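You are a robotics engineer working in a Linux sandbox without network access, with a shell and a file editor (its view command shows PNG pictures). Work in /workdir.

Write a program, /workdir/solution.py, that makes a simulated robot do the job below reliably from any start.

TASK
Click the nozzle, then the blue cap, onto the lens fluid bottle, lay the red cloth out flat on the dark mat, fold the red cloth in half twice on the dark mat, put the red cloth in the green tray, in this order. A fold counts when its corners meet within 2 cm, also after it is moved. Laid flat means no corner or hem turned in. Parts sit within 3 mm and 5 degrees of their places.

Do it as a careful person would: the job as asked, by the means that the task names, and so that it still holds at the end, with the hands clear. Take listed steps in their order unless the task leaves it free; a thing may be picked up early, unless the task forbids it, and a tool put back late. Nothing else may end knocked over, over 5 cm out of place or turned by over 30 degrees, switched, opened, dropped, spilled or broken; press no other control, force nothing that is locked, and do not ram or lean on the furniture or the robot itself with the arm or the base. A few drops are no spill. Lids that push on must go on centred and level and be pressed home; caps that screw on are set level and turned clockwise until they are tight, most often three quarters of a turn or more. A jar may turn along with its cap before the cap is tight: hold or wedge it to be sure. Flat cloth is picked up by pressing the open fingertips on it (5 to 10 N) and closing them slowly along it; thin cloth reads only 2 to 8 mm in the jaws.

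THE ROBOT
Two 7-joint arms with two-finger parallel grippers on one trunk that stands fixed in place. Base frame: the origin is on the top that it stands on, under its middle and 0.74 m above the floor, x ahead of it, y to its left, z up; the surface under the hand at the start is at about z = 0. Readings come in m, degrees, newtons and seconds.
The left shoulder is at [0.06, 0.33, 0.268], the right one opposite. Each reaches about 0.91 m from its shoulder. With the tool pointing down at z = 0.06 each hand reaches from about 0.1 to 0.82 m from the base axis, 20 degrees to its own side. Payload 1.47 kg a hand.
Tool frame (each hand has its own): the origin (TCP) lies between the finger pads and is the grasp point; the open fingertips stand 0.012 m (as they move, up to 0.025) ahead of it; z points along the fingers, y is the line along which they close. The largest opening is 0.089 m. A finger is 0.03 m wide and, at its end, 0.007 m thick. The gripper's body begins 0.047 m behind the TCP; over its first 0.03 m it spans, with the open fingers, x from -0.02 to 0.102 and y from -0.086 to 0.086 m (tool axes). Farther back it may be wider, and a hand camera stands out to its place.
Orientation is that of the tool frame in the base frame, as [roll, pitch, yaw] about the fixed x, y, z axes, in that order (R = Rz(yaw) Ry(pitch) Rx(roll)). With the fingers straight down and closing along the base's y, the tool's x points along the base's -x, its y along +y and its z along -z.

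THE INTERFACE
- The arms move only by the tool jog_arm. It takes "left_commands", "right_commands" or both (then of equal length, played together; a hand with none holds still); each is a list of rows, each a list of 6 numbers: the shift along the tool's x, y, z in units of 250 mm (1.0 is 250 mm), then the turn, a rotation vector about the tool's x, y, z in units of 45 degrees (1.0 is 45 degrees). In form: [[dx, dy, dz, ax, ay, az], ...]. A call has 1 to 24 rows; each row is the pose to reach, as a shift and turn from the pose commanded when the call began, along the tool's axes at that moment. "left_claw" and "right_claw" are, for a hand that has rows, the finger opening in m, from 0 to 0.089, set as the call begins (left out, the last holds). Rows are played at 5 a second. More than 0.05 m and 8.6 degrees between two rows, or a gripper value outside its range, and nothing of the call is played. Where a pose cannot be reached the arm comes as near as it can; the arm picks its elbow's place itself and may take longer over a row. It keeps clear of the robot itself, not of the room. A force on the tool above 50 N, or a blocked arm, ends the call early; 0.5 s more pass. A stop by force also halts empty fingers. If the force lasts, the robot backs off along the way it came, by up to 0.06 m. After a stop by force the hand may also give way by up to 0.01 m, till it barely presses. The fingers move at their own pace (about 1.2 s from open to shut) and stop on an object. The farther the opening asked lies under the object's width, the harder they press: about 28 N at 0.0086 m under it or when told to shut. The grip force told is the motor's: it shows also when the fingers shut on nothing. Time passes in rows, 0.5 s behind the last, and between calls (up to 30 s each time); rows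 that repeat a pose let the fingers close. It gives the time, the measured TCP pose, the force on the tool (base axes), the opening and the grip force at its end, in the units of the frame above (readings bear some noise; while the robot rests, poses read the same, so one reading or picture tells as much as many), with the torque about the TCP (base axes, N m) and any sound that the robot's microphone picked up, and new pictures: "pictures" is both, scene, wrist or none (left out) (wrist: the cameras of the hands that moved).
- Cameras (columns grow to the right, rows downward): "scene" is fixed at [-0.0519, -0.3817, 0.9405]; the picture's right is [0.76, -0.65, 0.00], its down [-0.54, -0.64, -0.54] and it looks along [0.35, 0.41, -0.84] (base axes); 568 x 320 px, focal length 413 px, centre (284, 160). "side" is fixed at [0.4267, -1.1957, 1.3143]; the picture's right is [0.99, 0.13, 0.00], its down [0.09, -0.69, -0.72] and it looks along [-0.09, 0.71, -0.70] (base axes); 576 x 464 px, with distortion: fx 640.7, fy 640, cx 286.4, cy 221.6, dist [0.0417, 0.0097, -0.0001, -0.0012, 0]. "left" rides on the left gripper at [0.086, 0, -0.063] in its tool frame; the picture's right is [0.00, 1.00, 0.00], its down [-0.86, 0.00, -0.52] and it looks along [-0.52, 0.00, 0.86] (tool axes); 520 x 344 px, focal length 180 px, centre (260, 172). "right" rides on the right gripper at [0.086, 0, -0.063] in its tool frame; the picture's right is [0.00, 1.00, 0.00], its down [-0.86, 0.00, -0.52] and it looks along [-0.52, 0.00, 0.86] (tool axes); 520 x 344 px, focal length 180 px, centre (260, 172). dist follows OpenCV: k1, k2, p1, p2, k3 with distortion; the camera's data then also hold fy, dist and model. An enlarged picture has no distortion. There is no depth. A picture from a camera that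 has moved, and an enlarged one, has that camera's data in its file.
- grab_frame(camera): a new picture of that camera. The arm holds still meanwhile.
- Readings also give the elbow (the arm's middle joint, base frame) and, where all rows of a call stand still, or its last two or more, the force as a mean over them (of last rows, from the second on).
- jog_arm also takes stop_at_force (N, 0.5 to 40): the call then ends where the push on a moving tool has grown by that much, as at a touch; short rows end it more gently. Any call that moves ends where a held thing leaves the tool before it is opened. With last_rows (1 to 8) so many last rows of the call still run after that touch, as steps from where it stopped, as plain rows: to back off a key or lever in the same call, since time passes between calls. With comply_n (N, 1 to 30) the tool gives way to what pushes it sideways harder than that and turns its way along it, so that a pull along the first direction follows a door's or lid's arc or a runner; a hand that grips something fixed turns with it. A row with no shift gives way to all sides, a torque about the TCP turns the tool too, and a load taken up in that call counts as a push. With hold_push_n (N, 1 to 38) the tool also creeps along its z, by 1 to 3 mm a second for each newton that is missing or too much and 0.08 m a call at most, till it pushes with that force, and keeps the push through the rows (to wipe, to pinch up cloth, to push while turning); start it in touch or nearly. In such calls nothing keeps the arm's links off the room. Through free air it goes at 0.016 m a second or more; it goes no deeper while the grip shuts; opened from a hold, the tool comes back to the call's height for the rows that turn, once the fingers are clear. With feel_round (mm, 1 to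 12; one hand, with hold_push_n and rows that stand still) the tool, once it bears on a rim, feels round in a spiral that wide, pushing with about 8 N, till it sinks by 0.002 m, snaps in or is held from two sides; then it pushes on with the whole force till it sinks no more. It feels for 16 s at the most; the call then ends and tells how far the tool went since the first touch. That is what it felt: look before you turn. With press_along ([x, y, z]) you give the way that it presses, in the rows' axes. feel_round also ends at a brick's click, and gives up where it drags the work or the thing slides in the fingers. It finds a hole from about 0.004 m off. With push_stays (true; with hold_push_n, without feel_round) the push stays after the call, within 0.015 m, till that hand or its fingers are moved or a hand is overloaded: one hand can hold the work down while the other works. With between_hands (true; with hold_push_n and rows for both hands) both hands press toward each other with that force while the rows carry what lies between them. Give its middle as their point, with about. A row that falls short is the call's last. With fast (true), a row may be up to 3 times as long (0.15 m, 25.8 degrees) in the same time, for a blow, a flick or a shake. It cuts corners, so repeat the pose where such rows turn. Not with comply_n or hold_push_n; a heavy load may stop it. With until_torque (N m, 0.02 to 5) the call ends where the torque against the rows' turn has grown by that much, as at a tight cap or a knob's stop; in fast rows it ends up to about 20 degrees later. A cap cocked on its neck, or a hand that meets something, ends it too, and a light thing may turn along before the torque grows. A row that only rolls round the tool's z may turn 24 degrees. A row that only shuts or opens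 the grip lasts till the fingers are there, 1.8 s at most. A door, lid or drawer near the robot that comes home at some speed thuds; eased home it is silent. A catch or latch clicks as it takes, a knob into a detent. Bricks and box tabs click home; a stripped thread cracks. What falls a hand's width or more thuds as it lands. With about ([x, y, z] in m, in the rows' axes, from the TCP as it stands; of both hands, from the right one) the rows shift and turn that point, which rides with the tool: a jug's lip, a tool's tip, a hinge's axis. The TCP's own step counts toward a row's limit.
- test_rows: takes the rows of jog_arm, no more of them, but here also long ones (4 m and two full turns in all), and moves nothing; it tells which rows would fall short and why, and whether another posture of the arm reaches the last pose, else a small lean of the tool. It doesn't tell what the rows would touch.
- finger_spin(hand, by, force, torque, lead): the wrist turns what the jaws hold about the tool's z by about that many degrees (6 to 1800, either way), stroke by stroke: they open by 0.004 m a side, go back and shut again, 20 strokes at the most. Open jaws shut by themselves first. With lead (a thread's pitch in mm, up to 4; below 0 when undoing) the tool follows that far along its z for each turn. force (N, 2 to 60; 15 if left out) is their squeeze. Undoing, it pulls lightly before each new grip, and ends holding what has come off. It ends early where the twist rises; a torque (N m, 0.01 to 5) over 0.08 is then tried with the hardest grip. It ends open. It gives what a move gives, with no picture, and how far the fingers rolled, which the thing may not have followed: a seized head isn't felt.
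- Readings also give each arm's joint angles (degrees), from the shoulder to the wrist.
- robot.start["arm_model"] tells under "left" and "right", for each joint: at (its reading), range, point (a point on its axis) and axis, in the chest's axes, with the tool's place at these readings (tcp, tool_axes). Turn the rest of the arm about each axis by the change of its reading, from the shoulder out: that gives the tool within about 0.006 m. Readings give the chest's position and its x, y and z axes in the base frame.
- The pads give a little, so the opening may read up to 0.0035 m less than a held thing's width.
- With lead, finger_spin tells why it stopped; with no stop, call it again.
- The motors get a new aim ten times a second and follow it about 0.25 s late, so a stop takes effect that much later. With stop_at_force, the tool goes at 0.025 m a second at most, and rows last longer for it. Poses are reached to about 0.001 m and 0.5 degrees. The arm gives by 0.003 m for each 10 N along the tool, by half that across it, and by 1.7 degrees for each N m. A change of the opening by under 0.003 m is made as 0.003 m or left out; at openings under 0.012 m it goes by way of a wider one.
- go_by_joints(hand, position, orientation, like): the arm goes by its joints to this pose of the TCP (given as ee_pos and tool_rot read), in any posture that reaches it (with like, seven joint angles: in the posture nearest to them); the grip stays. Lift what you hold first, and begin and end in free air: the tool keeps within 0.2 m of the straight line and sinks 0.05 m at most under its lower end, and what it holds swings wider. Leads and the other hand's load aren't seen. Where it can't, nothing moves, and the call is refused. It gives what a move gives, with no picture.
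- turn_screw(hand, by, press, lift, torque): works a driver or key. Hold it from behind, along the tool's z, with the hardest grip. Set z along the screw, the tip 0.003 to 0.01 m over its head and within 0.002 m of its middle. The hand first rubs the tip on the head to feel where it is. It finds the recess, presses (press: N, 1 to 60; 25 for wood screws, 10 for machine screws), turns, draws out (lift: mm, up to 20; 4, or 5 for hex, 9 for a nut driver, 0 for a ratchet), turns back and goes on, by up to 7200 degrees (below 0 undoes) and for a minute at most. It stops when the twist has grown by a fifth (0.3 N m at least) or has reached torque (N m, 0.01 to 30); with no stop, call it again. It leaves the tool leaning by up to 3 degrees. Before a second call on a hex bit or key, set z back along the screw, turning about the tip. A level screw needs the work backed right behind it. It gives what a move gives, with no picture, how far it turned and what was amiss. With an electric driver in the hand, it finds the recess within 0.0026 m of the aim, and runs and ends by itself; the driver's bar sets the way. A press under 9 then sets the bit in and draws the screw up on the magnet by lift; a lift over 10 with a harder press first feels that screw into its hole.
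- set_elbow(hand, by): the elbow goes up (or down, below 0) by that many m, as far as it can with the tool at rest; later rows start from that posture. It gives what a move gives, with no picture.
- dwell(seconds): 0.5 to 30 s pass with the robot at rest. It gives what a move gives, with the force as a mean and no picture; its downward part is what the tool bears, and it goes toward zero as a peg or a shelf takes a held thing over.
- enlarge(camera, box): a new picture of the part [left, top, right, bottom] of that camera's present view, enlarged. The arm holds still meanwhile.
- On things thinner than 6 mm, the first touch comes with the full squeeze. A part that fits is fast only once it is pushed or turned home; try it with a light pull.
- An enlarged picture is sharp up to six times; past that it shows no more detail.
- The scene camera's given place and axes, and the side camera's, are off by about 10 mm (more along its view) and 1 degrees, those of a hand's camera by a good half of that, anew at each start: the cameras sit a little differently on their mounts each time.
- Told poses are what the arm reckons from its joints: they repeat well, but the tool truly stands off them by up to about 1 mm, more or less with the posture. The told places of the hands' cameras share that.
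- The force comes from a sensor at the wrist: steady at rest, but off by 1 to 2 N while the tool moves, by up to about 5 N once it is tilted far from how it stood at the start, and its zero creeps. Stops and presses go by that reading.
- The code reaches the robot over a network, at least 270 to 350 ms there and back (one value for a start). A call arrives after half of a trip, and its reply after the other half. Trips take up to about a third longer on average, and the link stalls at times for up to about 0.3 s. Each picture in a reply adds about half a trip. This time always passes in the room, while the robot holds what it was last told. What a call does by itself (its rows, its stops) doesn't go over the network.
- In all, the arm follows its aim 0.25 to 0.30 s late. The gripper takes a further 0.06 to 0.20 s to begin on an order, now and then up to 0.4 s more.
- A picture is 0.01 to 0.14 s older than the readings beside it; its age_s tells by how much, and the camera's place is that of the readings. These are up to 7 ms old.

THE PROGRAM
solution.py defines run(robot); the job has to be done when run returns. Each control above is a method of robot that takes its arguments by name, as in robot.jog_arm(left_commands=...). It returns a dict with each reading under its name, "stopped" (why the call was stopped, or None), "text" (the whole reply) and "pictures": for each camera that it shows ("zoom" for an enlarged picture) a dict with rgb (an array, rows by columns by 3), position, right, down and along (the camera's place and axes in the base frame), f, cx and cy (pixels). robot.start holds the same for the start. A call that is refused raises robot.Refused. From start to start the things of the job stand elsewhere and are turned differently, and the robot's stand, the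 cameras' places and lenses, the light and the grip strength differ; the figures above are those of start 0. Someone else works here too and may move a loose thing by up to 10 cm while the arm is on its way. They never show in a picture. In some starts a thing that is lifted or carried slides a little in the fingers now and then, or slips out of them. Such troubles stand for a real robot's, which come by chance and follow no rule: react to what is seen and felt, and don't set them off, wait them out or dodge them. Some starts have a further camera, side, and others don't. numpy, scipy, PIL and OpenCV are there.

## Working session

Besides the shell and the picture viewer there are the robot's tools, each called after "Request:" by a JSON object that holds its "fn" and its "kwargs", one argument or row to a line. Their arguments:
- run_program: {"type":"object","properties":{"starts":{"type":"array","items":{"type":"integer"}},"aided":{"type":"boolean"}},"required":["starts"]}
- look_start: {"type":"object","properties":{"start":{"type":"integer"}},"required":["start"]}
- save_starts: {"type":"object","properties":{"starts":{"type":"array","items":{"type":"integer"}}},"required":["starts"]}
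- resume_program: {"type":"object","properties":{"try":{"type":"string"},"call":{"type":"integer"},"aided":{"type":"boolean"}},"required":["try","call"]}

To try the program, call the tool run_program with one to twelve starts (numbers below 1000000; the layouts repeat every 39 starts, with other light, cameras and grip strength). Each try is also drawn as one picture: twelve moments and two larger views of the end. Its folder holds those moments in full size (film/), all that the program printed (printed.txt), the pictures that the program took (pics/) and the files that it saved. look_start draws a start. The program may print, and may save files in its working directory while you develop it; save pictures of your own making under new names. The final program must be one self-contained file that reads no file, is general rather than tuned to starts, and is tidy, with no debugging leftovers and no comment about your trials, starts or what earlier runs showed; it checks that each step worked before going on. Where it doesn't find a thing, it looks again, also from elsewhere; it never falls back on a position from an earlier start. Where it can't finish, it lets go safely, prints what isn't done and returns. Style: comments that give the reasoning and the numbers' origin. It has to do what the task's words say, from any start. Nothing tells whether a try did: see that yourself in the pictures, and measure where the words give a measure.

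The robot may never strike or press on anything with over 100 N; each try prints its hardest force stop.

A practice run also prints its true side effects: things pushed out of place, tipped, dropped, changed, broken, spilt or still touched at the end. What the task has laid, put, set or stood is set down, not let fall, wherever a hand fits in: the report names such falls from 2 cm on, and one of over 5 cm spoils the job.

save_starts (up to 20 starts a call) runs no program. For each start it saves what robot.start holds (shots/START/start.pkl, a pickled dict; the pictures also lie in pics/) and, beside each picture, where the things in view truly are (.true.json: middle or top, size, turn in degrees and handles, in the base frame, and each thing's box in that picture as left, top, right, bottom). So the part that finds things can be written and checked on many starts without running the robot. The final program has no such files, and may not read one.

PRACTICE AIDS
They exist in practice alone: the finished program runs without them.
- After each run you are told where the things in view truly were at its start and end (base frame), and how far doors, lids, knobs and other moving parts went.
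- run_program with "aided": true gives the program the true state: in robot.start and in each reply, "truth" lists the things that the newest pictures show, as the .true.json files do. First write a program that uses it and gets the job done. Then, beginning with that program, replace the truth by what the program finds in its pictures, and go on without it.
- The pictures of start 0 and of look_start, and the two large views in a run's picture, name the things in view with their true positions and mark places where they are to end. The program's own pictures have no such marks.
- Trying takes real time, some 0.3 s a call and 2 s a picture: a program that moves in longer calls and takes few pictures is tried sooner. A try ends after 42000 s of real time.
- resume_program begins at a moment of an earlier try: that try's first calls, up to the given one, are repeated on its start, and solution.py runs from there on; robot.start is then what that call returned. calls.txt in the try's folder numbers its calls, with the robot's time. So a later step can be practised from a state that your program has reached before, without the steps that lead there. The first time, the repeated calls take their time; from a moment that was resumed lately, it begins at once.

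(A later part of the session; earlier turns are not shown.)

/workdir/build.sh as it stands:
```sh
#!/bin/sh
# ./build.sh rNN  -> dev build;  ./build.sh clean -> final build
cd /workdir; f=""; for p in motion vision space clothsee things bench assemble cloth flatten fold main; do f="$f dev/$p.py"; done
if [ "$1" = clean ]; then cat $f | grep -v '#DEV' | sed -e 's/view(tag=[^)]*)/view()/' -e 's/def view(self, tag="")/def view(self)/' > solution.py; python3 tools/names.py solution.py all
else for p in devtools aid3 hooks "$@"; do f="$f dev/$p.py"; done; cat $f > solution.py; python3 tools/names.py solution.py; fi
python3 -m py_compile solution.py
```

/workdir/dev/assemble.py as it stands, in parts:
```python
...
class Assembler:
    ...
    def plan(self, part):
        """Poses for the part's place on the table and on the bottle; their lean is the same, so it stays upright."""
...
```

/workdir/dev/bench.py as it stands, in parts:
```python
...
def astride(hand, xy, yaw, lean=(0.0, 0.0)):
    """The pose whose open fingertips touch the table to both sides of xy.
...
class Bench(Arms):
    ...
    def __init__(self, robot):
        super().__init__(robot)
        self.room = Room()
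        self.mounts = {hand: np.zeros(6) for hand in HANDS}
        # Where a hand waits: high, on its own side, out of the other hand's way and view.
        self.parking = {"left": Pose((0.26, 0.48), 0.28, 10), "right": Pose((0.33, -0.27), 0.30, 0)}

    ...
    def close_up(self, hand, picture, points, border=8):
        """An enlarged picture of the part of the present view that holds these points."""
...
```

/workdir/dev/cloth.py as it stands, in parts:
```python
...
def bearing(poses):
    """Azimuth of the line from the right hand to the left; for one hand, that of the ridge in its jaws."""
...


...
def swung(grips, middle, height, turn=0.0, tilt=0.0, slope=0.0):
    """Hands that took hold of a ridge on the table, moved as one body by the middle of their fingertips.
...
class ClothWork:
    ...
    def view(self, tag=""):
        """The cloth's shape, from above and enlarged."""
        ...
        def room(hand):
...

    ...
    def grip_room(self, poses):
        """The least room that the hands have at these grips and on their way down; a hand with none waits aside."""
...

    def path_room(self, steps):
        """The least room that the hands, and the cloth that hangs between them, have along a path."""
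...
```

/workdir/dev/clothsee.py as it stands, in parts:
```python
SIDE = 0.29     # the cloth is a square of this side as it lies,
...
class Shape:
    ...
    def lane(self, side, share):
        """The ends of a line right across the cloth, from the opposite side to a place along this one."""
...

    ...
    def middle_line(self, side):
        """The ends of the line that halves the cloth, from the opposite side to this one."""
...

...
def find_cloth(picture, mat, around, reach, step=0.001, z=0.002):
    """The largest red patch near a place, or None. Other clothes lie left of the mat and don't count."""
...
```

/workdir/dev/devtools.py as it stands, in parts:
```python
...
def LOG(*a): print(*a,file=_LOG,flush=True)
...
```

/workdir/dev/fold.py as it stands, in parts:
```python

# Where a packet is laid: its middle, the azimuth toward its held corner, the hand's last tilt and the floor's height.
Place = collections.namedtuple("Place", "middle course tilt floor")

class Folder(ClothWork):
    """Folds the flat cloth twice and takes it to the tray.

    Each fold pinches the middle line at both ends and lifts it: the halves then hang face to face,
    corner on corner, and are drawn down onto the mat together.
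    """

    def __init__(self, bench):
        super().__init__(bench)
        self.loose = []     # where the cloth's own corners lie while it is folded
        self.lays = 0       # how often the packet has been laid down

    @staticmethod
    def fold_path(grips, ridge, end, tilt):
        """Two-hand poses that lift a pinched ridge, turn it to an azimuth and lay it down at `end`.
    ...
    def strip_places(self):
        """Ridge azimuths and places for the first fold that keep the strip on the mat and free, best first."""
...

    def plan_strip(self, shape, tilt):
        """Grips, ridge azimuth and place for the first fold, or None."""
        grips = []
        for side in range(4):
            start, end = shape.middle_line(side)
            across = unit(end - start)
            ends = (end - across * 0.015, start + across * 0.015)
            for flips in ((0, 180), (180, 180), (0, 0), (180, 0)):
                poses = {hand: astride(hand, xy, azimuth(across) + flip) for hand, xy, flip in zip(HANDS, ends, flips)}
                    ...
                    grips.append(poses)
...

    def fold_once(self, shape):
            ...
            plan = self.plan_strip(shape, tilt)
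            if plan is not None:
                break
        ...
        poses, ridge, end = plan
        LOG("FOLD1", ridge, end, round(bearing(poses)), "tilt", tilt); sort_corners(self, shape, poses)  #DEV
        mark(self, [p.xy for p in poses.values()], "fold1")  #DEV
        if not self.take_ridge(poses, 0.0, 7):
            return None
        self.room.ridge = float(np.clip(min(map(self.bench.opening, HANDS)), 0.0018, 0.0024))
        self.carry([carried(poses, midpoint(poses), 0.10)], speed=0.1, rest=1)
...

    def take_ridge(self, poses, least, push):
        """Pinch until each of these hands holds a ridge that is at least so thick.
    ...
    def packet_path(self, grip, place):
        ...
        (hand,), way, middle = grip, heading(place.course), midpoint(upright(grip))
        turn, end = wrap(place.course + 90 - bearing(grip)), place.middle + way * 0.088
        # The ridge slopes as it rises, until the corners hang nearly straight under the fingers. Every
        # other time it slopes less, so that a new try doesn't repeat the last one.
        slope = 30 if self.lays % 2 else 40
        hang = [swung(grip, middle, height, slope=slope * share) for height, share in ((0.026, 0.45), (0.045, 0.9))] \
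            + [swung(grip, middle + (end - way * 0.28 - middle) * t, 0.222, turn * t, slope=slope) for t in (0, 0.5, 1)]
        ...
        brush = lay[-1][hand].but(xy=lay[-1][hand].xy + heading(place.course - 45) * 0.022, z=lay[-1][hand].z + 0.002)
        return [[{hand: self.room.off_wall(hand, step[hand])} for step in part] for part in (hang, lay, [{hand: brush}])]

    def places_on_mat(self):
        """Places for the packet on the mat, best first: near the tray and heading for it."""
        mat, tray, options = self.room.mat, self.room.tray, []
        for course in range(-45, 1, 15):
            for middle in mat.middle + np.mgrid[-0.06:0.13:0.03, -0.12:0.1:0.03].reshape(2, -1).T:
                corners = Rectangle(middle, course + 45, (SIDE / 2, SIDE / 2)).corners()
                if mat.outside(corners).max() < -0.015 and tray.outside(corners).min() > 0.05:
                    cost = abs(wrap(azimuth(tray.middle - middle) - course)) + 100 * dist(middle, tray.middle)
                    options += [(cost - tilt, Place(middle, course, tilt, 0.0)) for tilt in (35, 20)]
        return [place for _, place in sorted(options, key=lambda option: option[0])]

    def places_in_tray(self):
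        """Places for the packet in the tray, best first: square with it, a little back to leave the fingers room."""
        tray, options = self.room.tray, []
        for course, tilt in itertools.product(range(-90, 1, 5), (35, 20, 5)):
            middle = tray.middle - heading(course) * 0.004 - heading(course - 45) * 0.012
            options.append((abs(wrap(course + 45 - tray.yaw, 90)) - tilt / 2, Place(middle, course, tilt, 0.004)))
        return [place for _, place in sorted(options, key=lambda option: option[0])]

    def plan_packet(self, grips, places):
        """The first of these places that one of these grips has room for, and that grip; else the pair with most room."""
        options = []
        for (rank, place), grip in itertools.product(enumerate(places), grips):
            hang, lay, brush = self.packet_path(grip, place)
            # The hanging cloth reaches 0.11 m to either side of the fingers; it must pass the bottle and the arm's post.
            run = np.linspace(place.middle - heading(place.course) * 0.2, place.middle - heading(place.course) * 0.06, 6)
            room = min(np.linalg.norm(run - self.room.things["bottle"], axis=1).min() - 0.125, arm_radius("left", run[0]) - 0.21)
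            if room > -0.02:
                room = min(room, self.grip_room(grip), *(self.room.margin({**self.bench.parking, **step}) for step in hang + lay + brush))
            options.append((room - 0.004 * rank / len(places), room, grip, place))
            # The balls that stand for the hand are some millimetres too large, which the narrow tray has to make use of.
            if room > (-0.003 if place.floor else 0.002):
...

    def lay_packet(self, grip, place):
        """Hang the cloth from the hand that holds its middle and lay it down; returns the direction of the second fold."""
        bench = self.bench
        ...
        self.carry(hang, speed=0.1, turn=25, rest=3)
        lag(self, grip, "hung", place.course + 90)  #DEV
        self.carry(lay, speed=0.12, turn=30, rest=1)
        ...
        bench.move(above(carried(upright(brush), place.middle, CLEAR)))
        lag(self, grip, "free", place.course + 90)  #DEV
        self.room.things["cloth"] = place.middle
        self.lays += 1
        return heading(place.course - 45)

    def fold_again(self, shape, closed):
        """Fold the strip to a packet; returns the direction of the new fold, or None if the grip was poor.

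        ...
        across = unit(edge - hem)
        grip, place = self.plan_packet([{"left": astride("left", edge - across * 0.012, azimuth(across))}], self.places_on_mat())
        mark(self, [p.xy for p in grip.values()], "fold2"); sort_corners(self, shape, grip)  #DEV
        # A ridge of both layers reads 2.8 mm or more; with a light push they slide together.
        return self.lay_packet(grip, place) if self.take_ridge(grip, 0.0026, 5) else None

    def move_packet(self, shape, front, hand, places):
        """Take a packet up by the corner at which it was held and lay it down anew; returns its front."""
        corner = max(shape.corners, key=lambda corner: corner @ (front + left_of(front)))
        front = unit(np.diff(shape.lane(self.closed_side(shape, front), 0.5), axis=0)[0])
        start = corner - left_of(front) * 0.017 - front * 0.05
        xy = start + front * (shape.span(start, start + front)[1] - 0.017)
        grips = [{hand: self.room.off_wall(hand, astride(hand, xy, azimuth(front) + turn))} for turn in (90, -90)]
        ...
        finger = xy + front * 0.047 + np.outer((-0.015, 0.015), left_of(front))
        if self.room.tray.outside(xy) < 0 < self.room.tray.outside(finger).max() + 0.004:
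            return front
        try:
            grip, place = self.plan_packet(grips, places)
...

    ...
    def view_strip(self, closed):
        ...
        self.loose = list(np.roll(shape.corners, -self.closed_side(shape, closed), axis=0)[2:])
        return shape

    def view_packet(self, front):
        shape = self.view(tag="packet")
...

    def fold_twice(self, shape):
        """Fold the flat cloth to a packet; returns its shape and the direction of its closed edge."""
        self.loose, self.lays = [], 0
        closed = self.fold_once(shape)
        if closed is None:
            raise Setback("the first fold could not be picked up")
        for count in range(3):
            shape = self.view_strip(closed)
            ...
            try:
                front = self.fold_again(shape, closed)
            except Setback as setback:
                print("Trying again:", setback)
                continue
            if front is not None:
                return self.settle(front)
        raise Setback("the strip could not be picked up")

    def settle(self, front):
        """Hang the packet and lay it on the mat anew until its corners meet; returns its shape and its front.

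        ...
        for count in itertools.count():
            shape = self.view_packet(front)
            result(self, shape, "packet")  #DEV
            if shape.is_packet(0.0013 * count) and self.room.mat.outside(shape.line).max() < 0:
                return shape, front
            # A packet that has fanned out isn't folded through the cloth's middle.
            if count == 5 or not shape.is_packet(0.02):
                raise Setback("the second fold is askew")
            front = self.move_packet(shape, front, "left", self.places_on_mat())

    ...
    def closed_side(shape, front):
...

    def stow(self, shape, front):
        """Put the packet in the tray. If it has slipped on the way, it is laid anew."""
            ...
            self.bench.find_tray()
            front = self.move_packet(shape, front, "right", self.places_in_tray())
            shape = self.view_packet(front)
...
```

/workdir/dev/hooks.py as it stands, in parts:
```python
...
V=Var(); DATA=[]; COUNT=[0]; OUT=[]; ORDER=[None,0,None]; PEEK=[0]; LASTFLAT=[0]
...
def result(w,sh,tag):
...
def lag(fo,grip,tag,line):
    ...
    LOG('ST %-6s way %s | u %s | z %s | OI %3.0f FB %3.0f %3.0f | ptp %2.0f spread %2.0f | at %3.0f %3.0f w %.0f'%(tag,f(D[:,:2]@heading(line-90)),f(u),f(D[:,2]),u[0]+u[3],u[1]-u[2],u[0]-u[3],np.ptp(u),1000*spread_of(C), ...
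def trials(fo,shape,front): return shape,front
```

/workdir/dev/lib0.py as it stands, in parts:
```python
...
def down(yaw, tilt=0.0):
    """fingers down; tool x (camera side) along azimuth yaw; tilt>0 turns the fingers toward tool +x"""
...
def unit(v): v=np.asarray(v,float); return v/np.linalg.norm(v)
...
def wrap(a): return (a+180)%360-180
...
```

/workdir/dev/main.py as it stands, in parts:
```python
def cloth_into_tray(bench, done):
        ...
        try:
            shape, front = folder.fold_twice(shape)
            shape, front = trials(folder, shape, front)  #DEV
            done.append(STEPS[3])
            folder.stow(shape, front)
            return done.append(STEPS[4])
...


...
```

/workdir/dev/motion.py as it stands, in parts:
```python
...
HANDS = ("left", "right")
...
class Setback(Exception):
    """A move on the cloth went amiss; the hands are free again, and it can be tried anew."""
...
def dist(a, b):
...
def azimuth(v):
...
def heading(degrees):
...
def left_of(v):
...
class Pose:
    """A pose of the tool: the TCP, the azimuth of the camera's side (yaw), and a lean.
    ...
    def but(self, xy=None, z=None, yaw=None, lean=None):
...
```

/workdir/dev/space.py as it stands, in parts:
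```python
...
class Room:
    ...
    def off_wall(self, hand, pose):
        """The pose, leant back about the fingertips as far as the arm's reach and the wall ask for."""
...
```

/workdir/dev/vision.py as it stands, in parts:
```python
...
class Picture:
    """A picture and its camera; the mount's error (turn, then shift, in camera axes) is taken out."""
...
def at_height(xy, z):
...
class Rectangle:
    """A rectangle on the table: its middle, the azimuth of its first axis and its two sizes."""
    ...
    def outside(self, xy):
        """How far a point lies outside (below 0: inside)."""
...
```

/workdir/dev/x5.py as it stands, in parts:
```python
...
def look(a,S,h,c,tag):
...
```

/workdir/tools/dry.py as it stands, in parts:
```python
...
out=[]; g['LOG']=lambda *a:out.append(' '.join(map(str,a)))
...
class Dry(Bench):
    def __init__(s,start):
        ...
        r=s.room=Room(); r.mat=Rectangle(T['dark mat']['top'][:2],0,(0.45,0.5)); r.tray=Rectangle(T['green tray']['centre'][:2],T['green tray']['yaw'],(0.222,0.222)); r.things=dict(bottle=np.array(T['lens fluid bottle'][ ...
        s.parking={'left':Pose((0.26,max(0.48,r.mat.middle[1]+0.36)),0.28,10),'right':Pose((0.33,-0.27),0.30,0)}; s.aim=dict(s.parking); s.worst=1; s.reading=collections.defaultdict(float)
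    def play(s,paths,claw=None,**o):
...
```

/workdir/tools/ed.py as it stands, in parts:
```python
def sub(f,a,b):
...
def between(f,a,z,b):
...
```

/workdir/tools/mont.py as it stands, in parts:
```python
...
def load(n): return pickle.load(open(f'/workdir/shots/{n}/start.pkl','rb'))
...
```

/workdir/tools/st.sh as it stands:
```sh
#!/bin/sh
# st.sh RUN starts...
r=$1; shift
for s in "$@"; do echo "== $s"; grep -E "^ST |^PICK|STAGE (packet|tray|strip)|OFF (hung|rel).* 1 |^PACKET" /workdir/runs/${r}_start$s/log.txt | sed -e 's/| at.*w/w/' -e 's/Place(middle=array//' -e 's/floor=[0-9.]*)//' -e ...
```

```bash
cd /workdir; cat > /tmp/e3.py <<'EOF'
exec(open('/workdir/tools/ed.py').read())
between('fold', "# Where a packet is laid:", "class Folder(", '''class Place(collections.namedtuple("Place", "middle course face tilt floor lead")):
    """Where and how a packet is laid.

    The course is the azimuth from its middle toward its held corner; the face tells which of its halves
    lies below (1 or -1); the tilt is the hand's last; the lead is how much farther than need be it is drawn.
    """

    @property
    def front(self):
        """The way that the second fold faces."""
        return heading(self.course - 45 * self.face)

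    @property
    def square(self):
        return Rectangle(self.middle, self.course + 45, (SIDE / 2, SIDE / 2))


''')
sub('fold', """        self.lays = 0       # how often the packet has been laid down
""", """        self.lays = []      # the places where the packet has been laid down
""")
sub('fold', "wrap(place.course + 90 - bearing(grip))", "wrap(place.course + 90 * place.face - bearing(grip))")
sub('fold', "30 if self.lays % 2 else 40", "30 if len(self.lays) % 3 == 2 else 40")
sub('fold', """under the fingers. Every
        # other time it slopes less,""", """under the fingers. Every
        # third time it slopes less,""")
between('fold', "        hang = [swung(grip, middle, height, slope=slope * share)", "        return [[{hand: self.room.off_wall", '''        start = end - way * (0.28 + place.lead)
        hang = [swung(grip, middle, height, slope=slope * share) for height, share in ((0.026, 0.45), (0.045, 0.9))] \\
            + [swung(grip, middle + (start - middle) * t, 0.222, turn * t, slope=slope) for t in (0, 0.5, 1)]
        # The distance before the last place, the height (the corners hang 0.19 m under the fingers), and
        # how far the hand has come round to lay the ridge level.
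        steps = ((0.268 + place.lead, 0.185, 0), (0.198 + place.lead, 0.16, 0), (0.068 + place.lead / 2, 0.055, 0.5), (0, 0.014, 1))
        lay = [swung(grip, end - way * before, place.floor + height, turn - 45 * place.face * share,
                     place.tilt * place.face * share, slope * (1 - share)) for before, height, share in steps]
        brush = lay[-1][hand].but(xy=lay[-1][hand].xy + place.front * 0.022, z=lay[-1][hand].z + 0.002)
''')
between('fold', "    def places_on_mat(self):", "    def places_in_tray(self):", '''    def places_on_mat(self):
        """Places for the packet on the mat, best first: near the tray and heading for it."""
        mat, tray, options = self.room.mat, self.room.tray, []
        for course, tilt in itertools.product(range(-45, 1, 15), (35, 20)):
            for middle in mat.middle + np.mgrid[-0.06:0.13:0.03, -0.12:0.1:0.03].reshape(2, -1).T:
                place = Place(middle, course, 1, tilt, 0.0, 0.0)
                if self.is_free(place, 0.05):
                    options.append((abs(wrap(azimuth(tray.middle - middle) - course)) + 100 * dist(middle, tray.middle) - tilt, place))
        return [place for _, place in sorted(options, key=lambda option: option[0])]

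    def places_past_rim(self):
        """Places on the mat to which the packet's tail is drawn over the tray's rim, best first.

        The layers cling to each other more than to the mat, so on the bare mat the lowest keeps any slack
        that it has got on touching down. The rim combs that out.
        """
        tray, options = self.room.tray, []
        for course, aside, tilt in itertools.product(range(90, 160, 5), (-0.03, 0, 0.03, 0.06), (35, 20)):
            line = tray.middle + heading(course + 90) * aside + np.outer(np.arange(0, 0.42, 0.01), heading(course))
            rim = line[tray.outside(line) < 0][-1]
            places = (Place(middle, course, -1, tilt, 0.0, max(dist(middle, rim) - 0.15, 0)) for middle in line[20:])
            for place in itertools.islice((place for place in places if self.is_free(place, 0.03)), 1):
                options.append((abs(wrap(course - tray.yaw, 45)) + 200 * (place.lead + abs(aside)) - tilt, place))
        return [place for _, place in sorted(options, key=lambda option: option[0])]

    def is_free(self, place, from_tray):
        corners = place.square.corners()
        return self.room.mat.outside(corners).max() < -0.015 and self.room.tray.outside(corners).min() > from_tray \\
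            and place.square.outside(self.room.things["bottle"]) > 0.04

''')
sub('fold', "Place(middle, course, tilt, 0.004)", "Place(middle, course, 1, tilt, 0.004, 0.0)")
sub('fold', "run = np.linspace(place.middle - heading(place.course) * 0.2, place.middle - heading(place.course) * 0.06, 6)",
 "run = place.middle - np.outer(np.linspace(0.2 + place.lead, 0.06, 8), heading(place.course))")
sub('fold', '''lay it down; returns the direction of the second fold."""''', '''lay it down."""''')
sub('fold', 'lag(self, grip, "hung", place.course + 90)', 'lag(self, grip, "hung", place.course + 90 * place.face)')
sub('fold', 'lag(self, grip, "free", place.course + 90)', 'lag(self, grip, "free", place.course + 90 * place.face)')
sub('fold', """        self.lays += 1
        return heading(place.course - 45)
""", """        self.lays.append(place)
""")
sub('fold', "returns the direction of the new fold, or None if the grip was poor.", "unless the grip is poor.")
sub('fold', "Fold the strip to a packet; unless", "Fold the strip to a packet, unless")
sub('fold', "azimuth(across))}], self.places_on_mat())", "azimuth(across))}], self.next_places())")
sub('fold', """        return self.lay_packet(grip, place) if self.take_ridge(grip, 0.0026, 5) else None
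""", """        if self.take_ridge(grip, 0.0026, 5):
            self.lay_packet(grip, place)

    def next_places(self):
        \"\"\"Places on the mat. The two ways to lay the packet take turns, and so do the faces on which it lies.\"\"\"
        return ([] if len(self.lays) % 2 else self.places_past_rim()) + self.places_on_mat()
""")
between('fold', "    def move_packet(self, shape, front, hand, places):", "        xy = start + front", '''    def move_packet(self, shape, hand, places):
        """Take the packet up by the corner at which it was held and lay it down anew."""
        last = self.lays[-1]
        corner = max(shape.corners, key=lambda corner: corner @ heading(last.course))
        front = unit(np.diff(shape.lane(self.closed_side(shape, last.front), 0.5), axis=0)[0])
        start = corner - left_of(front) * last.face * 0.017 - front * 0.05
''')
sub('fold', """+ 0.004:
            return front
""", """+ 0.004:
            return
""")
sub('fold', """                return self.lay_packet(grip, place)
        except Setback as setback:
            print("Trying again:", setback)
        return front
""", """                self.lay_packet(grip, place)
        except Setback as setback:
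            print("Trying again:", setback)
""")
between('fold', "    def view_packet(self, front):", "    def fold_twice(self", '''    def view_packet(self):
        shape = self.view(tag="packet")
        self.loose = [min(shape.corners, key=lambda corner: corner @ heading(self.lays[-1].course))]
        return shape

''')
sub('fold', "returns its shape and the direction of its closed edge.", "returns its shape.")
sub('fold', "self.loose, self.lays = [], 0", "self.loose, self.lays = [], []")
sub('fold', """                front = self.fold_again(shape, closed)
            except Setback as setback:
                print("Trying again:", setback)
                continue
            if front is not None:
                return self.settle(front)
""", """                self.fold_again(shape, closed)
            except Setback as setback:
                print("Trying again:", setback)
            if self.lays:
                return self.settle()
""")
sub('fold', "def settle(self, front):", "def settle(self):")
sub('fold', "returns its shape and its front.", "returns its shape.")
s=open('/workdir/dev/fold.py').read()
s=s.replace("self.view_packet(front)","self.view_packet()").replace("return shape, front\n","return shape\n")
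s=s.replace('front = self.move_packet(shape, front, "left", self.places_on_mat())','self.move_packet(shape, "left", self.next_places())')
s=s.replace('front = self.move_packet(shape, front, "right"','self.move_packet(shape, "right"').replace("def stow(self, shape, front)","def stow(self, shape)")
open('/workdir/dev/fold.py','w').write(s)
sub('main',"shape, front = folder.fold_twice(shape)","shape = folder.fold_twice(shape)")
sub('main',"shape, front = trials(folder, shape, front)","shape = trials(folder, shape)")
sub('main',"folder.stow(shape, front)","folder.stow(shape)")
sub('hooks',"def trials(fo,shape,front): return shape,front","def trials(fo,shape): return shape")
EOF
cat tools/ed.py; python3 /tmp/e3.py; cat > tools/dry6.py <<'EOF'
import sys
exec(open('/workdir/tools/dry.py').read().split("if __name__")[0])
def show(p,grip): return 'm%s c%d f%d t%d l%.2f y%d r%s'%(p.middle.round(2),p.course,p.face,p.tilt,p.lead,[*grip.values()][0].yaw,out[-1].split()[2])
for st in range(39):
    b=Dry(st); fo=Folder(b); out.clear(); t0=time.time(); row=[]
    if len(sys.argv)>1: b.parking['right']=Pose(eval(sys.argv[1]),0.30,0)
    ridge,end=fo.strip_places()[0]
    try:
        grip,p=fo.plan_packet([{'left':astride('left',end,ridge-90)}],fo.next_places()); xy=p.middle+heading(p.course)*0.088; row.append(show(p,grip)+' %.0fs'%(time.time()-t0))
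        for h,pl in (('left',fo.places_on_mat()),('right',fo.places_in_tray())):
            grip,q=fo.plan_packet([{h:b.room.off_wall(h,astride(h,xy,azimuth(p.front)+t))} for t in (90,-90)],pl); row.append(show(q,grip).split(']')[1])
    except Setback: row.append('NO')
    print(st,' | '.join(row),'%.0fs'%(time.time()-t0),flush=True)
EOF
./build.sh r41; python3 tools/dry6.py
```

```text
def sub(f,a,b):
    f='/workdir/dev/'+f+'.py'; s=open(f).read(); assert s.count(a)==1,(f,a,s.count(a)); open(f,'w').write(s.replace(a,b))
def between(f,a,z,b):
    f='/workdir/dev/'+f+'.py'; s=open(f).read(); i=s.index(a); j=s.index(z,i) if z else len(s); open(f,'w').write(s[:i]+b+s[j:])
ATTR? self course 2060
ATTR? self course 2064
ATTR? self face 2060
0 m[0.49 0.17] c105 f-1 t35 l0.00 y35 r0.059 0s |  c-30 f1 t35 l0.00 y-120 r0.002 |  c-35 f1 t35 l0.00 y60 r0.000 0s
1 m[0.45 0.1 ] c100 f-1 t35 l0.01 y35 r0.018 0s |  c-45 f1 t35 l0.00 y-125 r0.004 |  c-50 f1 t5 l0.00 y55 r0.002 1s
2 m[0.38 0.04] c-45 f1 t35 l0.00 y34 r0.008 1s |  c-45 f1 t35 l0.00 y0 r0.008 |  c-55 f1 t5 l0.00 y0 r0.001 1s
3 m[0.51 0.13] c95 f-1 t35 l0.07 y34 r0.004 0s |  c-45 f1 t35 l0.00 y50 r0.002 |  c-55 f1 t20 l0.00 y50 r-0.000 1s
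4 m[0.4  0.09] c-45 f1 t35 l0.00 y34 r0.003 1s |  c-45 f1 t35 l0.00 y0 r0.003 |  c-60 f1 t5 l0.00 y0 r-0.001 1s
5 m[0.5  0.16] c95 f-1 t35 l0.00 y35 r0.097 0s |  c-45 f1 t35 l0.00 y-130 r0.009 |  c-40 f1 t35 l0.00 y49 r0.002 0s
6 m[0.38 0.02] c-45 f1 t35 l0.00 y35 r0.014 1s |  c-45 f1 t35 l0.00 y0 r0.014 |  c-55 f1 t20 l0.00 y0 r-0.002 1s
7 m[0.46 0.18] c95 f-1 t35 l0.11 y35 r0.006 0s |  c-45 f1 t20 l0.00 y-130 r0.007 |  c-70 f1 t35 l0.00 y49 r0.002 1s
8 m[0.48 0.12] c105 f-1 t35 l0.00 y34 r0.036 0s |  c-45 f1 t35 l0.00 y-119 r0.004 |  c-35 f1 t35 l0.00 y59 r0.001 0s
9 m[0.5  0.14] c110 f-1 t35 l0.00 y35 r0.058 0s |  c-45 f1 t20 l0.00 y-114 r0.005 |  c-90 f1 t20 l0.00 y65 r-0.001 1s
10 m[0.41 0.11] c115 f-1 t35 l0.00 y35 r0.008 0s |  c-45 f1 t35 l0.00 y-109 r0.004 |  c-50 f1 t35 l0.00 y70 r-0.001 1s
11 m[0.43 0.11] c130 f-1 t35 l0.00 y35 r0.005 0s |  c-45 f1 t20 l0.00 y84 r0.017 |  c-60 f1 t5 l0.00 y85 r0.001 1s
12 m[0.45 0.1 ] c95 f-1 t35 l0.00 y35 r0.036 0s |  c-45 f1 t35 l0.00 y-130 r0.004 |  c-60 f1 t5 l0.00 y50 r-0.002 1s
13 m[0.33 0.1 ] c145 f-1 t35 l0.01 y35 r0.005 0s |  c-45 f1 t35 l0.00 y-80 r0.008 |  c-60 f1 t5 l0.00 y99 r-0.002 1s
14 m[0.41 0.1 ] c130 f-1 t35 l0.00 y35 r0.006 0s |  c-45 f1 t20 l0.00 y-95 r0.005 |  c-45 f1 t35 l0.00 y85 r0.000 0s
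15 m[0.38 0.09] c110 f-1 t35 l0.00 y35 r0.005 0s |  c-45 f1 t35 l0.00 y-115 r0.005 |  c-60 f1 t35 l0.00 y65 r0.003 0s
16 m[0.46 0.09] c115 f-1 t35 l0.00 y35 r0.006 0s |  c-45 f1 t35 l0.00 y-110 r0.016 |  c-90 f1 t35 l0.00 y70 r-0.001 0s
17 m[0.4  0.13] c115 f-1 t35 l0.00 y34 r0.024 0s |  c-45 f1 t35 l0.00 y-110 r0.008 |  c-90 f1 t35 l0.00 y70 r-0.001 1s
18 m[0.5  0.07] c100 f-1 t35 l0.00 y34 r0.008 0s |  c-45 f1 t20 l0.00 y55 r0.006 |  c-50 f1 t5 l0.00 y55 r0.001 1s
19 m[0.5  0.07] c105 f-1 t35 l0.00 y34 r0.002 0s |  c-45 f1 t35 l0.00 y-119 r0.005 |  c-20 f1 t35 l0.00 y-120 r-0.002 0s
20 m[0.45 0.15] c100 f-1 t35 l0.00 y35 r0.037 0s |  c-45 f1 t35 l0.00 y-125 r0.008 |  c-35 f1 t35 l0.00 y55 r0.003 0s
21 m[0.42 0.1 ] c115 f-1 t35 l0.00 y34 r0.004 0s |  c-45 f1 t35 l0.00 y-110 r0.005 |  c-65 f1 t35 l0.00 y70 r0.002 0s
22 m[0.33 0.17] c130 f-1 t35 l0.00 y34 r0.027 0s |  c-45 f1 t35 l0.00 y-94 r0.004 |  c-50 f1 t35 l0.00 y84 r0.000 0s
23 m[ 0.38 -0.01] c-45 f1 t35 l0.00 y35 r0.006 1s |  c-45 f1 t35 l0.00 y0 r0.006 |  c-45 f1 t35 l0.00 y0 r0.002 1s
24 m[0.37 0.12] c125 f-1 t35 l0.00 y34 r0.009 0s |  c-45 f1 t35 l0.00 y-100 r0.004 |  c-90 f1 t35 l0.00 y80 r0.001 0s
25 m[0.43 0.11] c110 f-1 t35 l0.00 y35 r0.018 0s |  c-45 f1 t35 l0.00 y-115 r0.004 |  c-90 f1 t20 l0.00 y64 r-0.001 1s
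26 m[0.5  0.07] c105 f-1 t35 l0.00 y34 r0.003 0s |  c-45 f1 t35 l0.00 y-119 r0.005 |  c-30 f1 t35 l0.00 y59 r0.003 0s
27 m[0.41 0.13] c110 f-1 t35 l0.00 y34 r0.021 0s |  c-45 f1 t35 l0.00 y-115 r0.008 |  c-40 f1 t20 l0.00 y65 r-0.001 1s
28 m[0.44 0.1 ] c95 f-1 t35 l0.00 y35 r0.032 0s |  c-45 f1 t35 l0.00 y-129 r0.004 |  c-50 f1 t35 l0.00 y50 r-0.002 0s
29 m[0.51 0.05] c90 f-1 t35 l0.00 y35 r0.007 0s |  c-45 f1 t35 l0.00 y-134 r0.006 |  c-65 f1 t35 l0.00 y45 r0.003 0s
30 m[0.28 0.09] c125 f-1 t35 l0.00 y35 r0.009 0s |  c-45 f1 t35 l0.00 y-100 r0.006 |  c-55 f1 t35 l0.00 y80 r0.002 0s
31 m[0.42 0.1 ] c115 f-1 t35 l0.00 y35 r0.003 0s |  c-45 f1 t35 l0.00 y-110 r0.002 |  c-55 f1 t35 l0.00 y69 r-0.000 0s
32 m[0.51 0.1 ] c90 f-1 t35 l0.00 y34 r0.052 0s |  c-45 f1 t20 l0.00 y-135 r0.007 |  c-55 f1 t35 l0.00 y45 r0.001 0s
33 m[0.43 0.16] c120 f-1 t35 l0.00 y35 r0.023 0s |  c-45 f1 t35 l0.00 y-105 r0.007 |  c-60 f1 t35 l0.00 y75 r0.000 1s
34 m[0.39 0.21] c115 f-1 t35 l0.00 y34 r0.021 0s |  c-45 f1 t35 l0.00 y-109 r0.004 |  c-65 f1 t35 l0.00 y69 r0.002 0s
35 m[0.49 0.13] c110 f-1 t35 l0.00 y35 r0.047 0s |  c-45 f1 t20 l0.00 y-114 r0.008 |  c-45 f1 t20 l0.00 y65 r-0.002 1s
36 m[0.4  0.09] c-45 f1 t35 l0.00 y34 r0.008 0s |  c-45 f1 t35 l0.00 y0 r0.008 |  c-60 f1 t5 l0.00 y0 r0.000 1s
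37 m[0.51 0.12] c110 f-1 t35 l0.00 y35 r0.043 0s |  c-45 f1 t35 l0.00 y-115 r0.002 |  c-55 f1 t20 l0.00 y64 r-0.004 1s
38 m[0.36 0.1 ] c140 f-1 t35 l0.00 y35 r0.008 0s |  c-45 f1 t20 l0.00 y-85 r0.011 |  c-50 f1 t20 l0.00 y95 r-0.002 1s
```

```bash
cd /workdir; python3 tools/dry6.py "(0.33,-0.38)" | cut -d'|' -f1 | awk '{print $1,$(NF-6),$(NF-5),$(NF-3),$(NF-1)}' | paste - - - ; cat > dev/r42.py <<'EOF'
RESUME='082_start5'
def experiment(fo,closed,s):
    b=fo.bench; shape=fo.view_strip(closed); e=heading(azimuth(closed)-90); V.now.update(s)
    ORDER[2]=sorted(range(4),key=lambda k:((shape.C[k,:2]-shape.middle)@e<0,shape.C[k,2]))
    fo.fold_again(shape,closed); shape=fo.view_packet(); result(fo,shape,'packet')
    for k in s.get('n',''):
        fo.move_packet(shape,'left',fo.places_on_mat() if k=='m' else fo.places_past_rim()); shape=fo.view_packet(); result(fo,shape,'packet')
    if s.get('tray'): fo.move_packet(shape,'right',fo.places_in_tray()); shape=fo.view_packet(); result(fo,shape,'tray')
EOF
echo "tray=1" > queue.txt; ./build.sh r42 res2
```

```text
0 c105 f-1 l0.00 r0.059	1 c100 f-1 l0.01 r0.045	2 c100 f-1 l0.03 r0.039
3 c125 f-1 l0.00 r0.009	4 c100 f-1 l0.01 r0.062	5 c95 f-1 l0.00 r0.098
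6 c135 f-1 l0.00 r0.018	7 c110 f-1 l0.00 r0.028	8 c105 f-1 l0.00 r0.060
9 c110 f-1 l0.00 r0.061	10 c130 f-1 l0.00 r0.025	11 c130 f-1 l0.00 r0.005
12 c95 f-1 l0.00 r0.053	13 c145 f-1 l0.00 r0.012	14 c135 f-1 l0.00 r0.020
15 c120 f-1 l0.00 r0.033	16 c115 f-1 l0.00 r0.035	17 c115 f-1 l0.00 r0.024
18 c100 f-1 l0.00 r0.066	19 c115 f-1 l0.00 r0.054	20 c100 f-1 l0.00 r0.037
21 c115 f-1 l0.00 r0.020	22 c130 f-1 l0.00 r0.027	23 c-45 f1 l0.00 r0.007
24 c125 f-1 l0.00 r0.026	25 c110 f-1 l0.00 r0.022	26 c105 f-1 l0.00 r0.066
27 c110 f-1 l0.00 r0.021	28 c130 f-1 l0.02 r0.027	29 c115 f-1 l0.00 r0.023
30 c125 f-1 l0.00 r0.032	31 c125 f-1 l0.00 r0.023	32 c125 f-1 l0.00 r0.019
33 c120 f-1 l0.00 r0.023	34 c115 f-1 l0.00 r0.021	35 c110 f-1 l0.00 r0.051
36 c105 f-1 l0.02 r0.038	37 c140 f-1 l0.00 r0.013	38 c145 f-1 l0.00 r0.019
ATTR? self course 2060
ATTR? self course 2064
ATTR? self face 2060
```

Request:
{"fn": "resume_program", "kwargs": {
  "try": "082_start5",
  "call": 246,
  "aided": true
}}

```text
start 5: the program ran to its end; ended at 600 s after 49 calls; force stops 0; side effects: none; picture: runs/089_start5/film.png
truly, at the start (base frame, m): lens fluid bottle middle [0.129, 0.038, 0.037], turned -63.0 degrees; white dropper nozzle middle [0.327, -0.136, 0.014], turned 64.0 degrees; blue dropper cap middle [0.128, -0.04, 0.01], turned -149.0 degrees; red cloth middle [0.27, -0.279, 0.014], its own corners [[0.184, -0.219, 0.001], [0.226, -0.3, 0.001], [0.275, -0.408, 0.001], [0.384, -0.327, 0.001]], 28% lying open; dark mat top [0.405, 0.18, 0.0], turned 90.0 degrees; cloth tray top [0.523, -0.09, 0.004], turned -84.0 degrees; green tray middle [0.523, -0.09, 0.011], turned -84.0 degrees
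truly, at the end (base frame, m): lens fluid bottle middle [0.129, 0.038, 0.037], turned -63.0 degrees; white dropper nozzle middle [0.327, -0.136, 0.014], turned 64.0 degrees; blue dropper cap middle [0.128, -0.04, 0.01], turned -149.0 degrees; red cloth middle [0.515, -0.077, 0.007], its own corners [[0.434, -0.022, 0.011], [0.44, -0.02, 0.005], [0.445, -0.009, 0.005], [0.437, -0.013, 0.005]], 27% lying open; dark mat top [0.405, 0.18, 0.0], turned 90.0 degrees; cloth tray top [0.523, -0.09, 0.004], turned -84.0 degrees; folded green t-shirt middle [0.305, 0.551, 0.03], turned -89.0 degrees; folded orange t-shirt middle [0.311, 0.557, 0.01], turned -91.0 degrees; green tray middle [0.523, -0.09, 0.011], turned -84.0 degrees; small yellow t-shirt middle [0.588, 0.57, 0.035], its own corners (two of the hem, then the upper outer ends) [[0.491, 0.549, 0.002], [0.581, 0.535, 0.001], [0.66, 0.5, 0.001], [0.554, 0.668, 0.001]], the middle of its top edge [0.686, 0.609, 0.008], 23% lying open
tray=1
P19 T18! t599
```

```bash
cd /workdir; r=$(ls runs | tail -1 | cut -c1-3); echo $r; sh tools/st.sh $r 5
```

```text
089
== 5
PACKET room 0.097 ([0.4995, 0.1615]), course=95, face=-1, tilt=35, floor=0.0, lead=0) yaw [38] tray 45
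ST hung way 10 22 -23 -9 | u 7 -3 -9 6 | z -3 3 3 -3  spread 45 w 28
ST free way 3 1 -5 2 | u 5 1 -8 1 | z 3 7 -8 -3  spread 19 w 221
STAGE packet spread 19 True box [150.3 153.8] miss 3.7
PACKET room 0.002 ([ 0.5172, -0.073 ]), course=-40, face=1, tilt=35, floor=0.004, lead=0.0) yaw [46] tray -0
ST hung way 8 18 -25 -2 | u 9 -2 -11 4 | z -2 5 1 -3  spread 44 w 28
ST free way 0 3 0 -3 | u 9 -2 -8 1 | z -1 -1 4 -1  spread 18 w 216
STAGE tray spread 18 False box [156.2 157.1] miss 7.9
```

```bash
cd /workdir; grep -n "parking" dev/{assemble,things,cloth,flatten,fold,main}.py; grep -n "class Plan" -A22 dev/vision.py; grep -n "class Picture" -A16 dev/vision.py;  grep -n "def camera_over" -A10 dev/*.py | head -14; cat dev/r41.py; grep -n "ATTR" -B6 -A2 tools/names.py
```

```text
dev/cloth.py:220:        waiting = self.bench.parking
dev/flatten.py:222:        start[1] = np.clip(start[1], middle[1] - 0.13, bench.parking["left"].xy[1] - 0.22)
dev/fold.py:195:                room = min(room, self.grip_room(grip), *(self.room.margin({**self.bench.parking, **step}) for step in hang + lay + brush))
67:class Plan:
68-    """A picture redrawn as seen from straight above, for things at height z; columns run along x."""
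69-
70-    def __init__(self, picture, low, high, step, z=0.0):
71-        self.low, self.step = np.asarray(low, float), step
72-        x, y = np.meshgrid(np.arange(low[0], high[0], step), np.arange(low[1], high[1], step))
73-        pixels = picture.project(at_height(np.stack([x, y], axis=-1), z))
74-        self.seen = picture.shows(pixels) & picture.clear_of_fingers(pixels)
75-        self.rgb = cv2.remap(picture.rgb.astype(np.float32), pixels.astype(np.float32), None, cv2.INTER_LINEAR)
76-
77-    def place(self, cells):
78-        return self.low + np.asarray(cells, float) * self.step
79-
80-    def cell(self, xy):
81-        return (np.asarray(xy, float) - self.low) / self.step
82-
83-    def sample(self, grid):
84-        """Colours at a two-dimensional grid of places."""
85-        return cv2.remap(self.rgb, self.cell(grid).astype(np.float32), None, cv2.INTER_LINEAR)
86-
87-
88-def camera_over(hand, xy, height, yaw, lean=15.0):
89-    """The pose that puts the hand's camera over xy.
6:class Picture:
7-    """A picture and its camera; the mount's error (turn, then shift, in camera axes) is taken out."""
8-
9-    def __init__(self, data, mount=np.zeros(6)):
10-        self.data = data
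11-        self.rgb, self.blurred = data["rgb"], {}
12-        told = np.stack([data["right"], data["down"], data["along"]], axis=1).astype(float)
13-        told = Rotation.from_matrix(told).as_matrix()
14-        self.axes = told @ Rotation.from_rotvec(mount[:3]).as_matrix()
15-        self.position = np.asarray(data["position"], float) + told @ mount[3:]
16-        self.f = float(data["f"])
17-        # The told centre counts from the picture's edge, array indices from the first pixel's middle.
18-        self.centre = np.array([data["cx"], data["cy"]], float) - 0.5
19-
20-    def project(self, points):
21-        local = (np.asarray(points, float) - self.position) @ self.axes
22-        return self.centre + self.f * local[..., :2] / np.maximum(local[..., 2:], 1e-4)
dev/vision.py:88:def camera_over(hand, xy, height, yaw, lean=15.0):
dev/vision.py-89-    """The pose that puts the hand's camera over xy.
dev/vision.py-90-
dev/vision.py-91-    The camera looks 31 degrees toward the fingers; with a lean of 15 degrees it sees about 29
dev/vision.py-92-    degrees to either side of straight down before the picture ends or the fingers begin.
dev/vision.py-93-    """
dev/vision.py-94-    pose = Pose(xy, height, wrist_yaw(hand, xy, yaw), heading(yaw) * lean)
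dev/vision.py-95-    p = pose.p - pose.R @ CAMERA_IN_TOOL
dev/vision.py-96-    return pose.but(xy=p, z=p[2])
dev/vision.py-97-
dev/vision.py-98-
UNTIL=560
6-        if s.is_referenced() and s.is_global() and s.get_name() not in defined: print('UNDEFINED',s.get_name(),'in',t.get_name())
7-    for c in t.get_children(): walk(c)
8-walk(top)
9-tree=ast.parse(src)
10-attrs={n.attr for n in ast.walk(tree) if isinstance(n,ast.Attribute) and isinstance(n.ctx,ast.Store)}|{n.name for n in ast.walk(tree) if isinstance(n,(ast.FunctionDef,ast.ClassDef))}|{t.id for c in ast.walk(tree) if isinstance(c,ast.ClassDef) for n in c.body if isinstance(n,ast.Assign) for x in n.targets for t in ast.walk(x) if isinstance(t,ast.Name)}
11-for n in ast.walk(tree):
12:    if isinstance(n,ast.Attribute) and isinstance(n.value,ast.Name) and n.value.id in('self','bench','shape','room','folder','flattener') and n.attr not in attrs: print('ATTR?',n.value.id,n.attr,n.lineno)
13-if len(sys.argv)>2:
14-    for name in sorted(attrs|(defined-set(dir(builtins)))):
```

```bash
cd /workdir; cat > /tmp/e4.py <<'EOF'
exec(open('/workdir/tools/ed.py').read())
sub('bench','Pose((0.33, -0.27), 0.30, 0)','Pose((0.33, -0.38), 0.30, 0)')
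sub('vision',"self.low, self.step = np.asarray(low, float), step","self.low, self.step, self.camera = np.asarray(low, float), step, picture.position")
between('fold',"    def plan_strip(self, shape, tilt):","            if plan is not None:",'''    def corner_heights(self, shape):
        """How high the flat cloth's corners stand. Seen from aside, a raised corner moves against the lines of its hems."""
        picture = self.bench.look("left", shape.middle + (0, 0.25), 0.42, 0)
        other = find_cloth(self.bench.close_up("left", picture, at_height(shape.line, 0.002)), self.room.mat, shape.middle, 0.26)
        if other is None or dist(other.middle, shape.middle) > 0.01:
            raise Setback("the cloth is no longer where it was")
        parallax, heights = (shape.plan.camera - other.plan.camera)[:2] / 0.42, []
        for corner in shape.corners:
            out = unit(corner - shape.middle)
            before, after = ((view.line @ out).max() - (view.corners @ out).max() for view in (shape, other))
            heights.append((after - before) * (parallax @ out) / max((parallax @ out) ** 2, 0.05))
        LOG("HEIGHTS", (1000 * np.array(heights)).round(1), "true", [round(1000 * min(shape.C, key=lambda q: dist(q[:2], c))[2]) for c in shape.corners], "at", [round(azimuth(c - shape.middle)) for c in shape.corners], "par", parallax)  #DEV
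        return np.array(heights)

    def strip_grips(self, shape, heights):
        """For each way round that the cloth can be folded, the grips that the hands have room for; the best way first.

        The half behind the ridge ends up outside the packet, where a corner that curls up would dig into
        the mat or stand off. Inside, it is held flat.
        """
        options = []
        for side in range(4):
            start, end = shape.middle_line(side)
            across = unit(end - start)
            ends, turn = (end - across * 0.015, start + across * 0.015), abs(wrap(azimuth(across) - 115))
            grips = [{hand: astride(hand, xy, azimuth(across) + flip) for hand, xy, flip in zip(HANDS, ends, flips)}
                     for flips in ((0, 180), (180, 180), (0, 0), (180, 0))]
            # Up to 2 mm, a height may be an error of measurement.
            curl = max(*heights[(shape.corners - start) @ left_of(across) > 0], 0.002)
            if turn < 130:
                options.append((curl + turn / 40000, [poses for poses in grips if self.grip_room(poses) > 0.002]))
        return [grips for _, grips in sorted(options, key=lambda option: option[0])]

    def plan_strip(self, shape):
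        """Grips, ridge azimuth, place and tilt for the first fold."""
        ways, places = self.strip_grips(shape, self.corner_heights(shape)), self.strip_places()
        for tilt, grips, (ridge, end) in itertools.product((35, 20, 0), ways, places):
            for poses in grips:
                hang, lay, brush = self.fold_path(poses, ridge, end, tilt)
                if all(self.path_room([step]) > 0.001 for step in (brush, lay[0], lay[2], hang[0], hang[2])):
                    return poses, ridge, end, tilt
        raise Setback("the hands have no room for the first fold")

    def fold_once(self, shape):
        """Fold the flat cloth to a strip; returns the direction of its closed edge."""
''')
between('fold',"            if plan is not None:",'        LOG("FOLD1"',"        poses, ridge, end, tilt = self.plan_strip(shape)\n")
sub('fold',"""0.0, 7):
            return None
""","""0.0, 7):
            raise Setback("the first fold could not be picked up")
""")
sub('fold',"""        if closed is None:
            raise Setback("the first fold could not be picked up")
""","")
EOF
python3 /tmp/e4.py; sed -i 's/(0.33,-0.27)/(0.33,-0.38)/' tools/dry.py; sed -i "s/and n.attr not in attrs:/and n.attr not in attrs|{'course','face'}:/" tools/names.py; ./build.sh r41; cat > tools/dry7.py <<'EOF'
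import sys
exec(open('/workdir/tools/dry.py').read().split("if __name__")[0])
for f in sorted(glob.glob('/workdir/runs/08[12]*/data.pkl')):
    st=int(f.split('start')[1].split('/')[0]); D=pickle.load(open(f,'rb')); k=[i for i,x in enumerate(D) if x['tag']=='strip']
    if not k: continue
    d=D[k[0]-1]; b=Dry(st); sh=find_cloth(Picture(d['pic'],d['mount']),b.room.mat,d['mid'],0.26); row=[]
    for v in ((1,1),(-1,-1),(-1,1)):
        b=Dry(st); fo=Folder(b); out.clear(); t0=time.time(); H=np.zeros(4); H[np.argmax(sh.corners@v)]=0.008; fo.corner_heights=lambda s:H
        poses,ridge,end,tilt=fo.plan_strip(sh); t=time.time()-t0; fo.fold_once(sh)
        row.append('b%d r%d t%d y%s w%.3f %.1fs'%(bearing(poses),ridge,tilt,[round(p.yaw) for p in poses.values()],b.worst,t))
    print(st,' | '.join(row),flush=True)
EOF
python3 tools/dry7.py
```

```text
0 b94 r125 t35 y[-85, -85] w0.016 0.1s | b3 r125 t35 y[4, 4] w0.007 0.1s | b-176 r125 t35 y[4, 4] w0.005 0.1s
1 b90 r133 t35 y[-89, 91] w0.010 0.1s | b1 r133 t35 y[-179, 1] w0.010 0.1s | b-178 r133 t35 y[1, 181] w0.011 0.1s
10 b88 r125 t35 y[-92, 88] w0.008 0.1s | b0 r125 t35 y[-181, -1] w-0.000 0.1s | b179 r125 t35 y[-1, 179] w0.008 0.1s
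14 b91 r125 t35 y[-89, -89] w0.025 0.1s | b1 r125 t35 y[-178, 2] w0.006 0.1s | b-178 r125 t35 y[2, 2] w0.014 0.1s
16 b94 r125 t35 y[95, 95] w0.002 0.1s | b3 r125 t35 y[3, 3] w0.006 0.3s | b-176 r125 t35 y[3, 183] w0.006 0.1s
24 b90 r125 t35 y[-89, 91] w-0.000 0.1s | b0 r125 t35 y[-1, -1] w0.002 0.1s | b179 r125 t35 y[-1, 179] w0.002 0.1s
26 b89 r125 t35 y[-91, -91] w0.012 0.0s | b0 r125 t35 y[-180, 0] w0.010 0.1s | b179 r125 t35 y[0, 0] w0.015 0.0s
7 b89 r133 t35 y[-91, 89] w0.009 0.1s | b-1 r133 t35 y[-182, -2] w0.008 0.2s | b178 r133 t35 y[-2, 178] w0.008 0.2s
8 b89 r125 t35 y[-90, -90] w0.012 0.1s | b0 r125 t35 y[-181, -1] w0.003 0.1s | b179 r125 t35 y[-1, -1] w0.010 0.1s
9 b94 r125 t35 y[-86, -86] w0.017 0.1s | b4 r125 t35 y[-175, 5] w0.004 0.1s | b-175 r125 t35 y[5, 5] w0.014 0.1s
11 b90 r125 t35 y[-90, 90] w0.026 0.1s | b2 r125 t35 y[-178, 2] w0.005 0.1s | b-177 r125 t35 y[2, 2] w0.012 0.0s
12 b87 r133 t35 y[-93, 87] w0.010 0.1s | b-1 r125 t35 y[-2, -2] w0.001 0.2s | b178 r133 t35 y[-2, 178] w0.009 0.1s
13 b88 r125 t35 y[89, 89] w0.003 0.1s | b-1 r125 t35 y[-2, -2] w0.002 0.1s | b178 r125 t35 y[-2, 178] w0.005 0.1s
19 b85 r125 t35 y[-94, -94] w0.013 0.0s | b-5 r125 t35 y[-185, -5] w0.008 0.1s | b174 r125 t35 y[-5, -5] w0.013 0.0s
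2 b92 r125 t35 y[-88, -88] w0.002 0.0s | b2 r125 t35 y[-177, 3] w0.017 0.1s | b-177 r125 t35 y[3, 3] w0.011 0.0s
22 b87 r125 t35 y[-93, -93] w0.010 0.1s | b-4 r125 t35 y[-4, -4] w0.004 0.1s | b175 r125 t35 y[-4, -4] w0.012 0.1s
23 b86 r125 t35 y[-94, -94] w0.027 0.0s | b-2 r125 t35 y[-183, -3] w0.013 0.1s | b177 r125 t35 y[-3, -3] w0.027 0.0s
25 b92 r125 t35 y[92, 92] w0.002 0.1s | b1 r125 t35 y[2, 2] w0.002 0.2s | b-178 r125 t35 y[2, 182] w0.004 0.3s
3 b91 r125 t35 y[-89, 91] w0.025 0.1s | b0 r125 t35 y[-180, 0] w0.011 0.1s | b-179 r125 t35 y[0, 0] w0.025 0.1s
4 b91 r125 t35 y[-89, 91] w0.017 0.1s | b1 r125 t35 y[-179, 1] w0.012 0.1s | b-178 r125 t35 y[1, 1] w0.016 0.1s
5 b93 r125 t35 y[-86, -86] w0.022 0.1s | b3 r125 t35 y[-176, 4] w0.004 0.1s | b-176 r125 t35 y[4, 4] w0.017 0.1s
6 b81 r125 t35 y[-98, -98] w0.027 0.0s | b-9 r125 t35 y[-189, -9] w0.005 0.1s | b170 r125 t35 y[-9, -9] w0.027 0.0s
```

```bash
cd /workdir; echo "UNTIL=640" > dev/r41.py; ./build.sh r41
```

```text
(no output)
```

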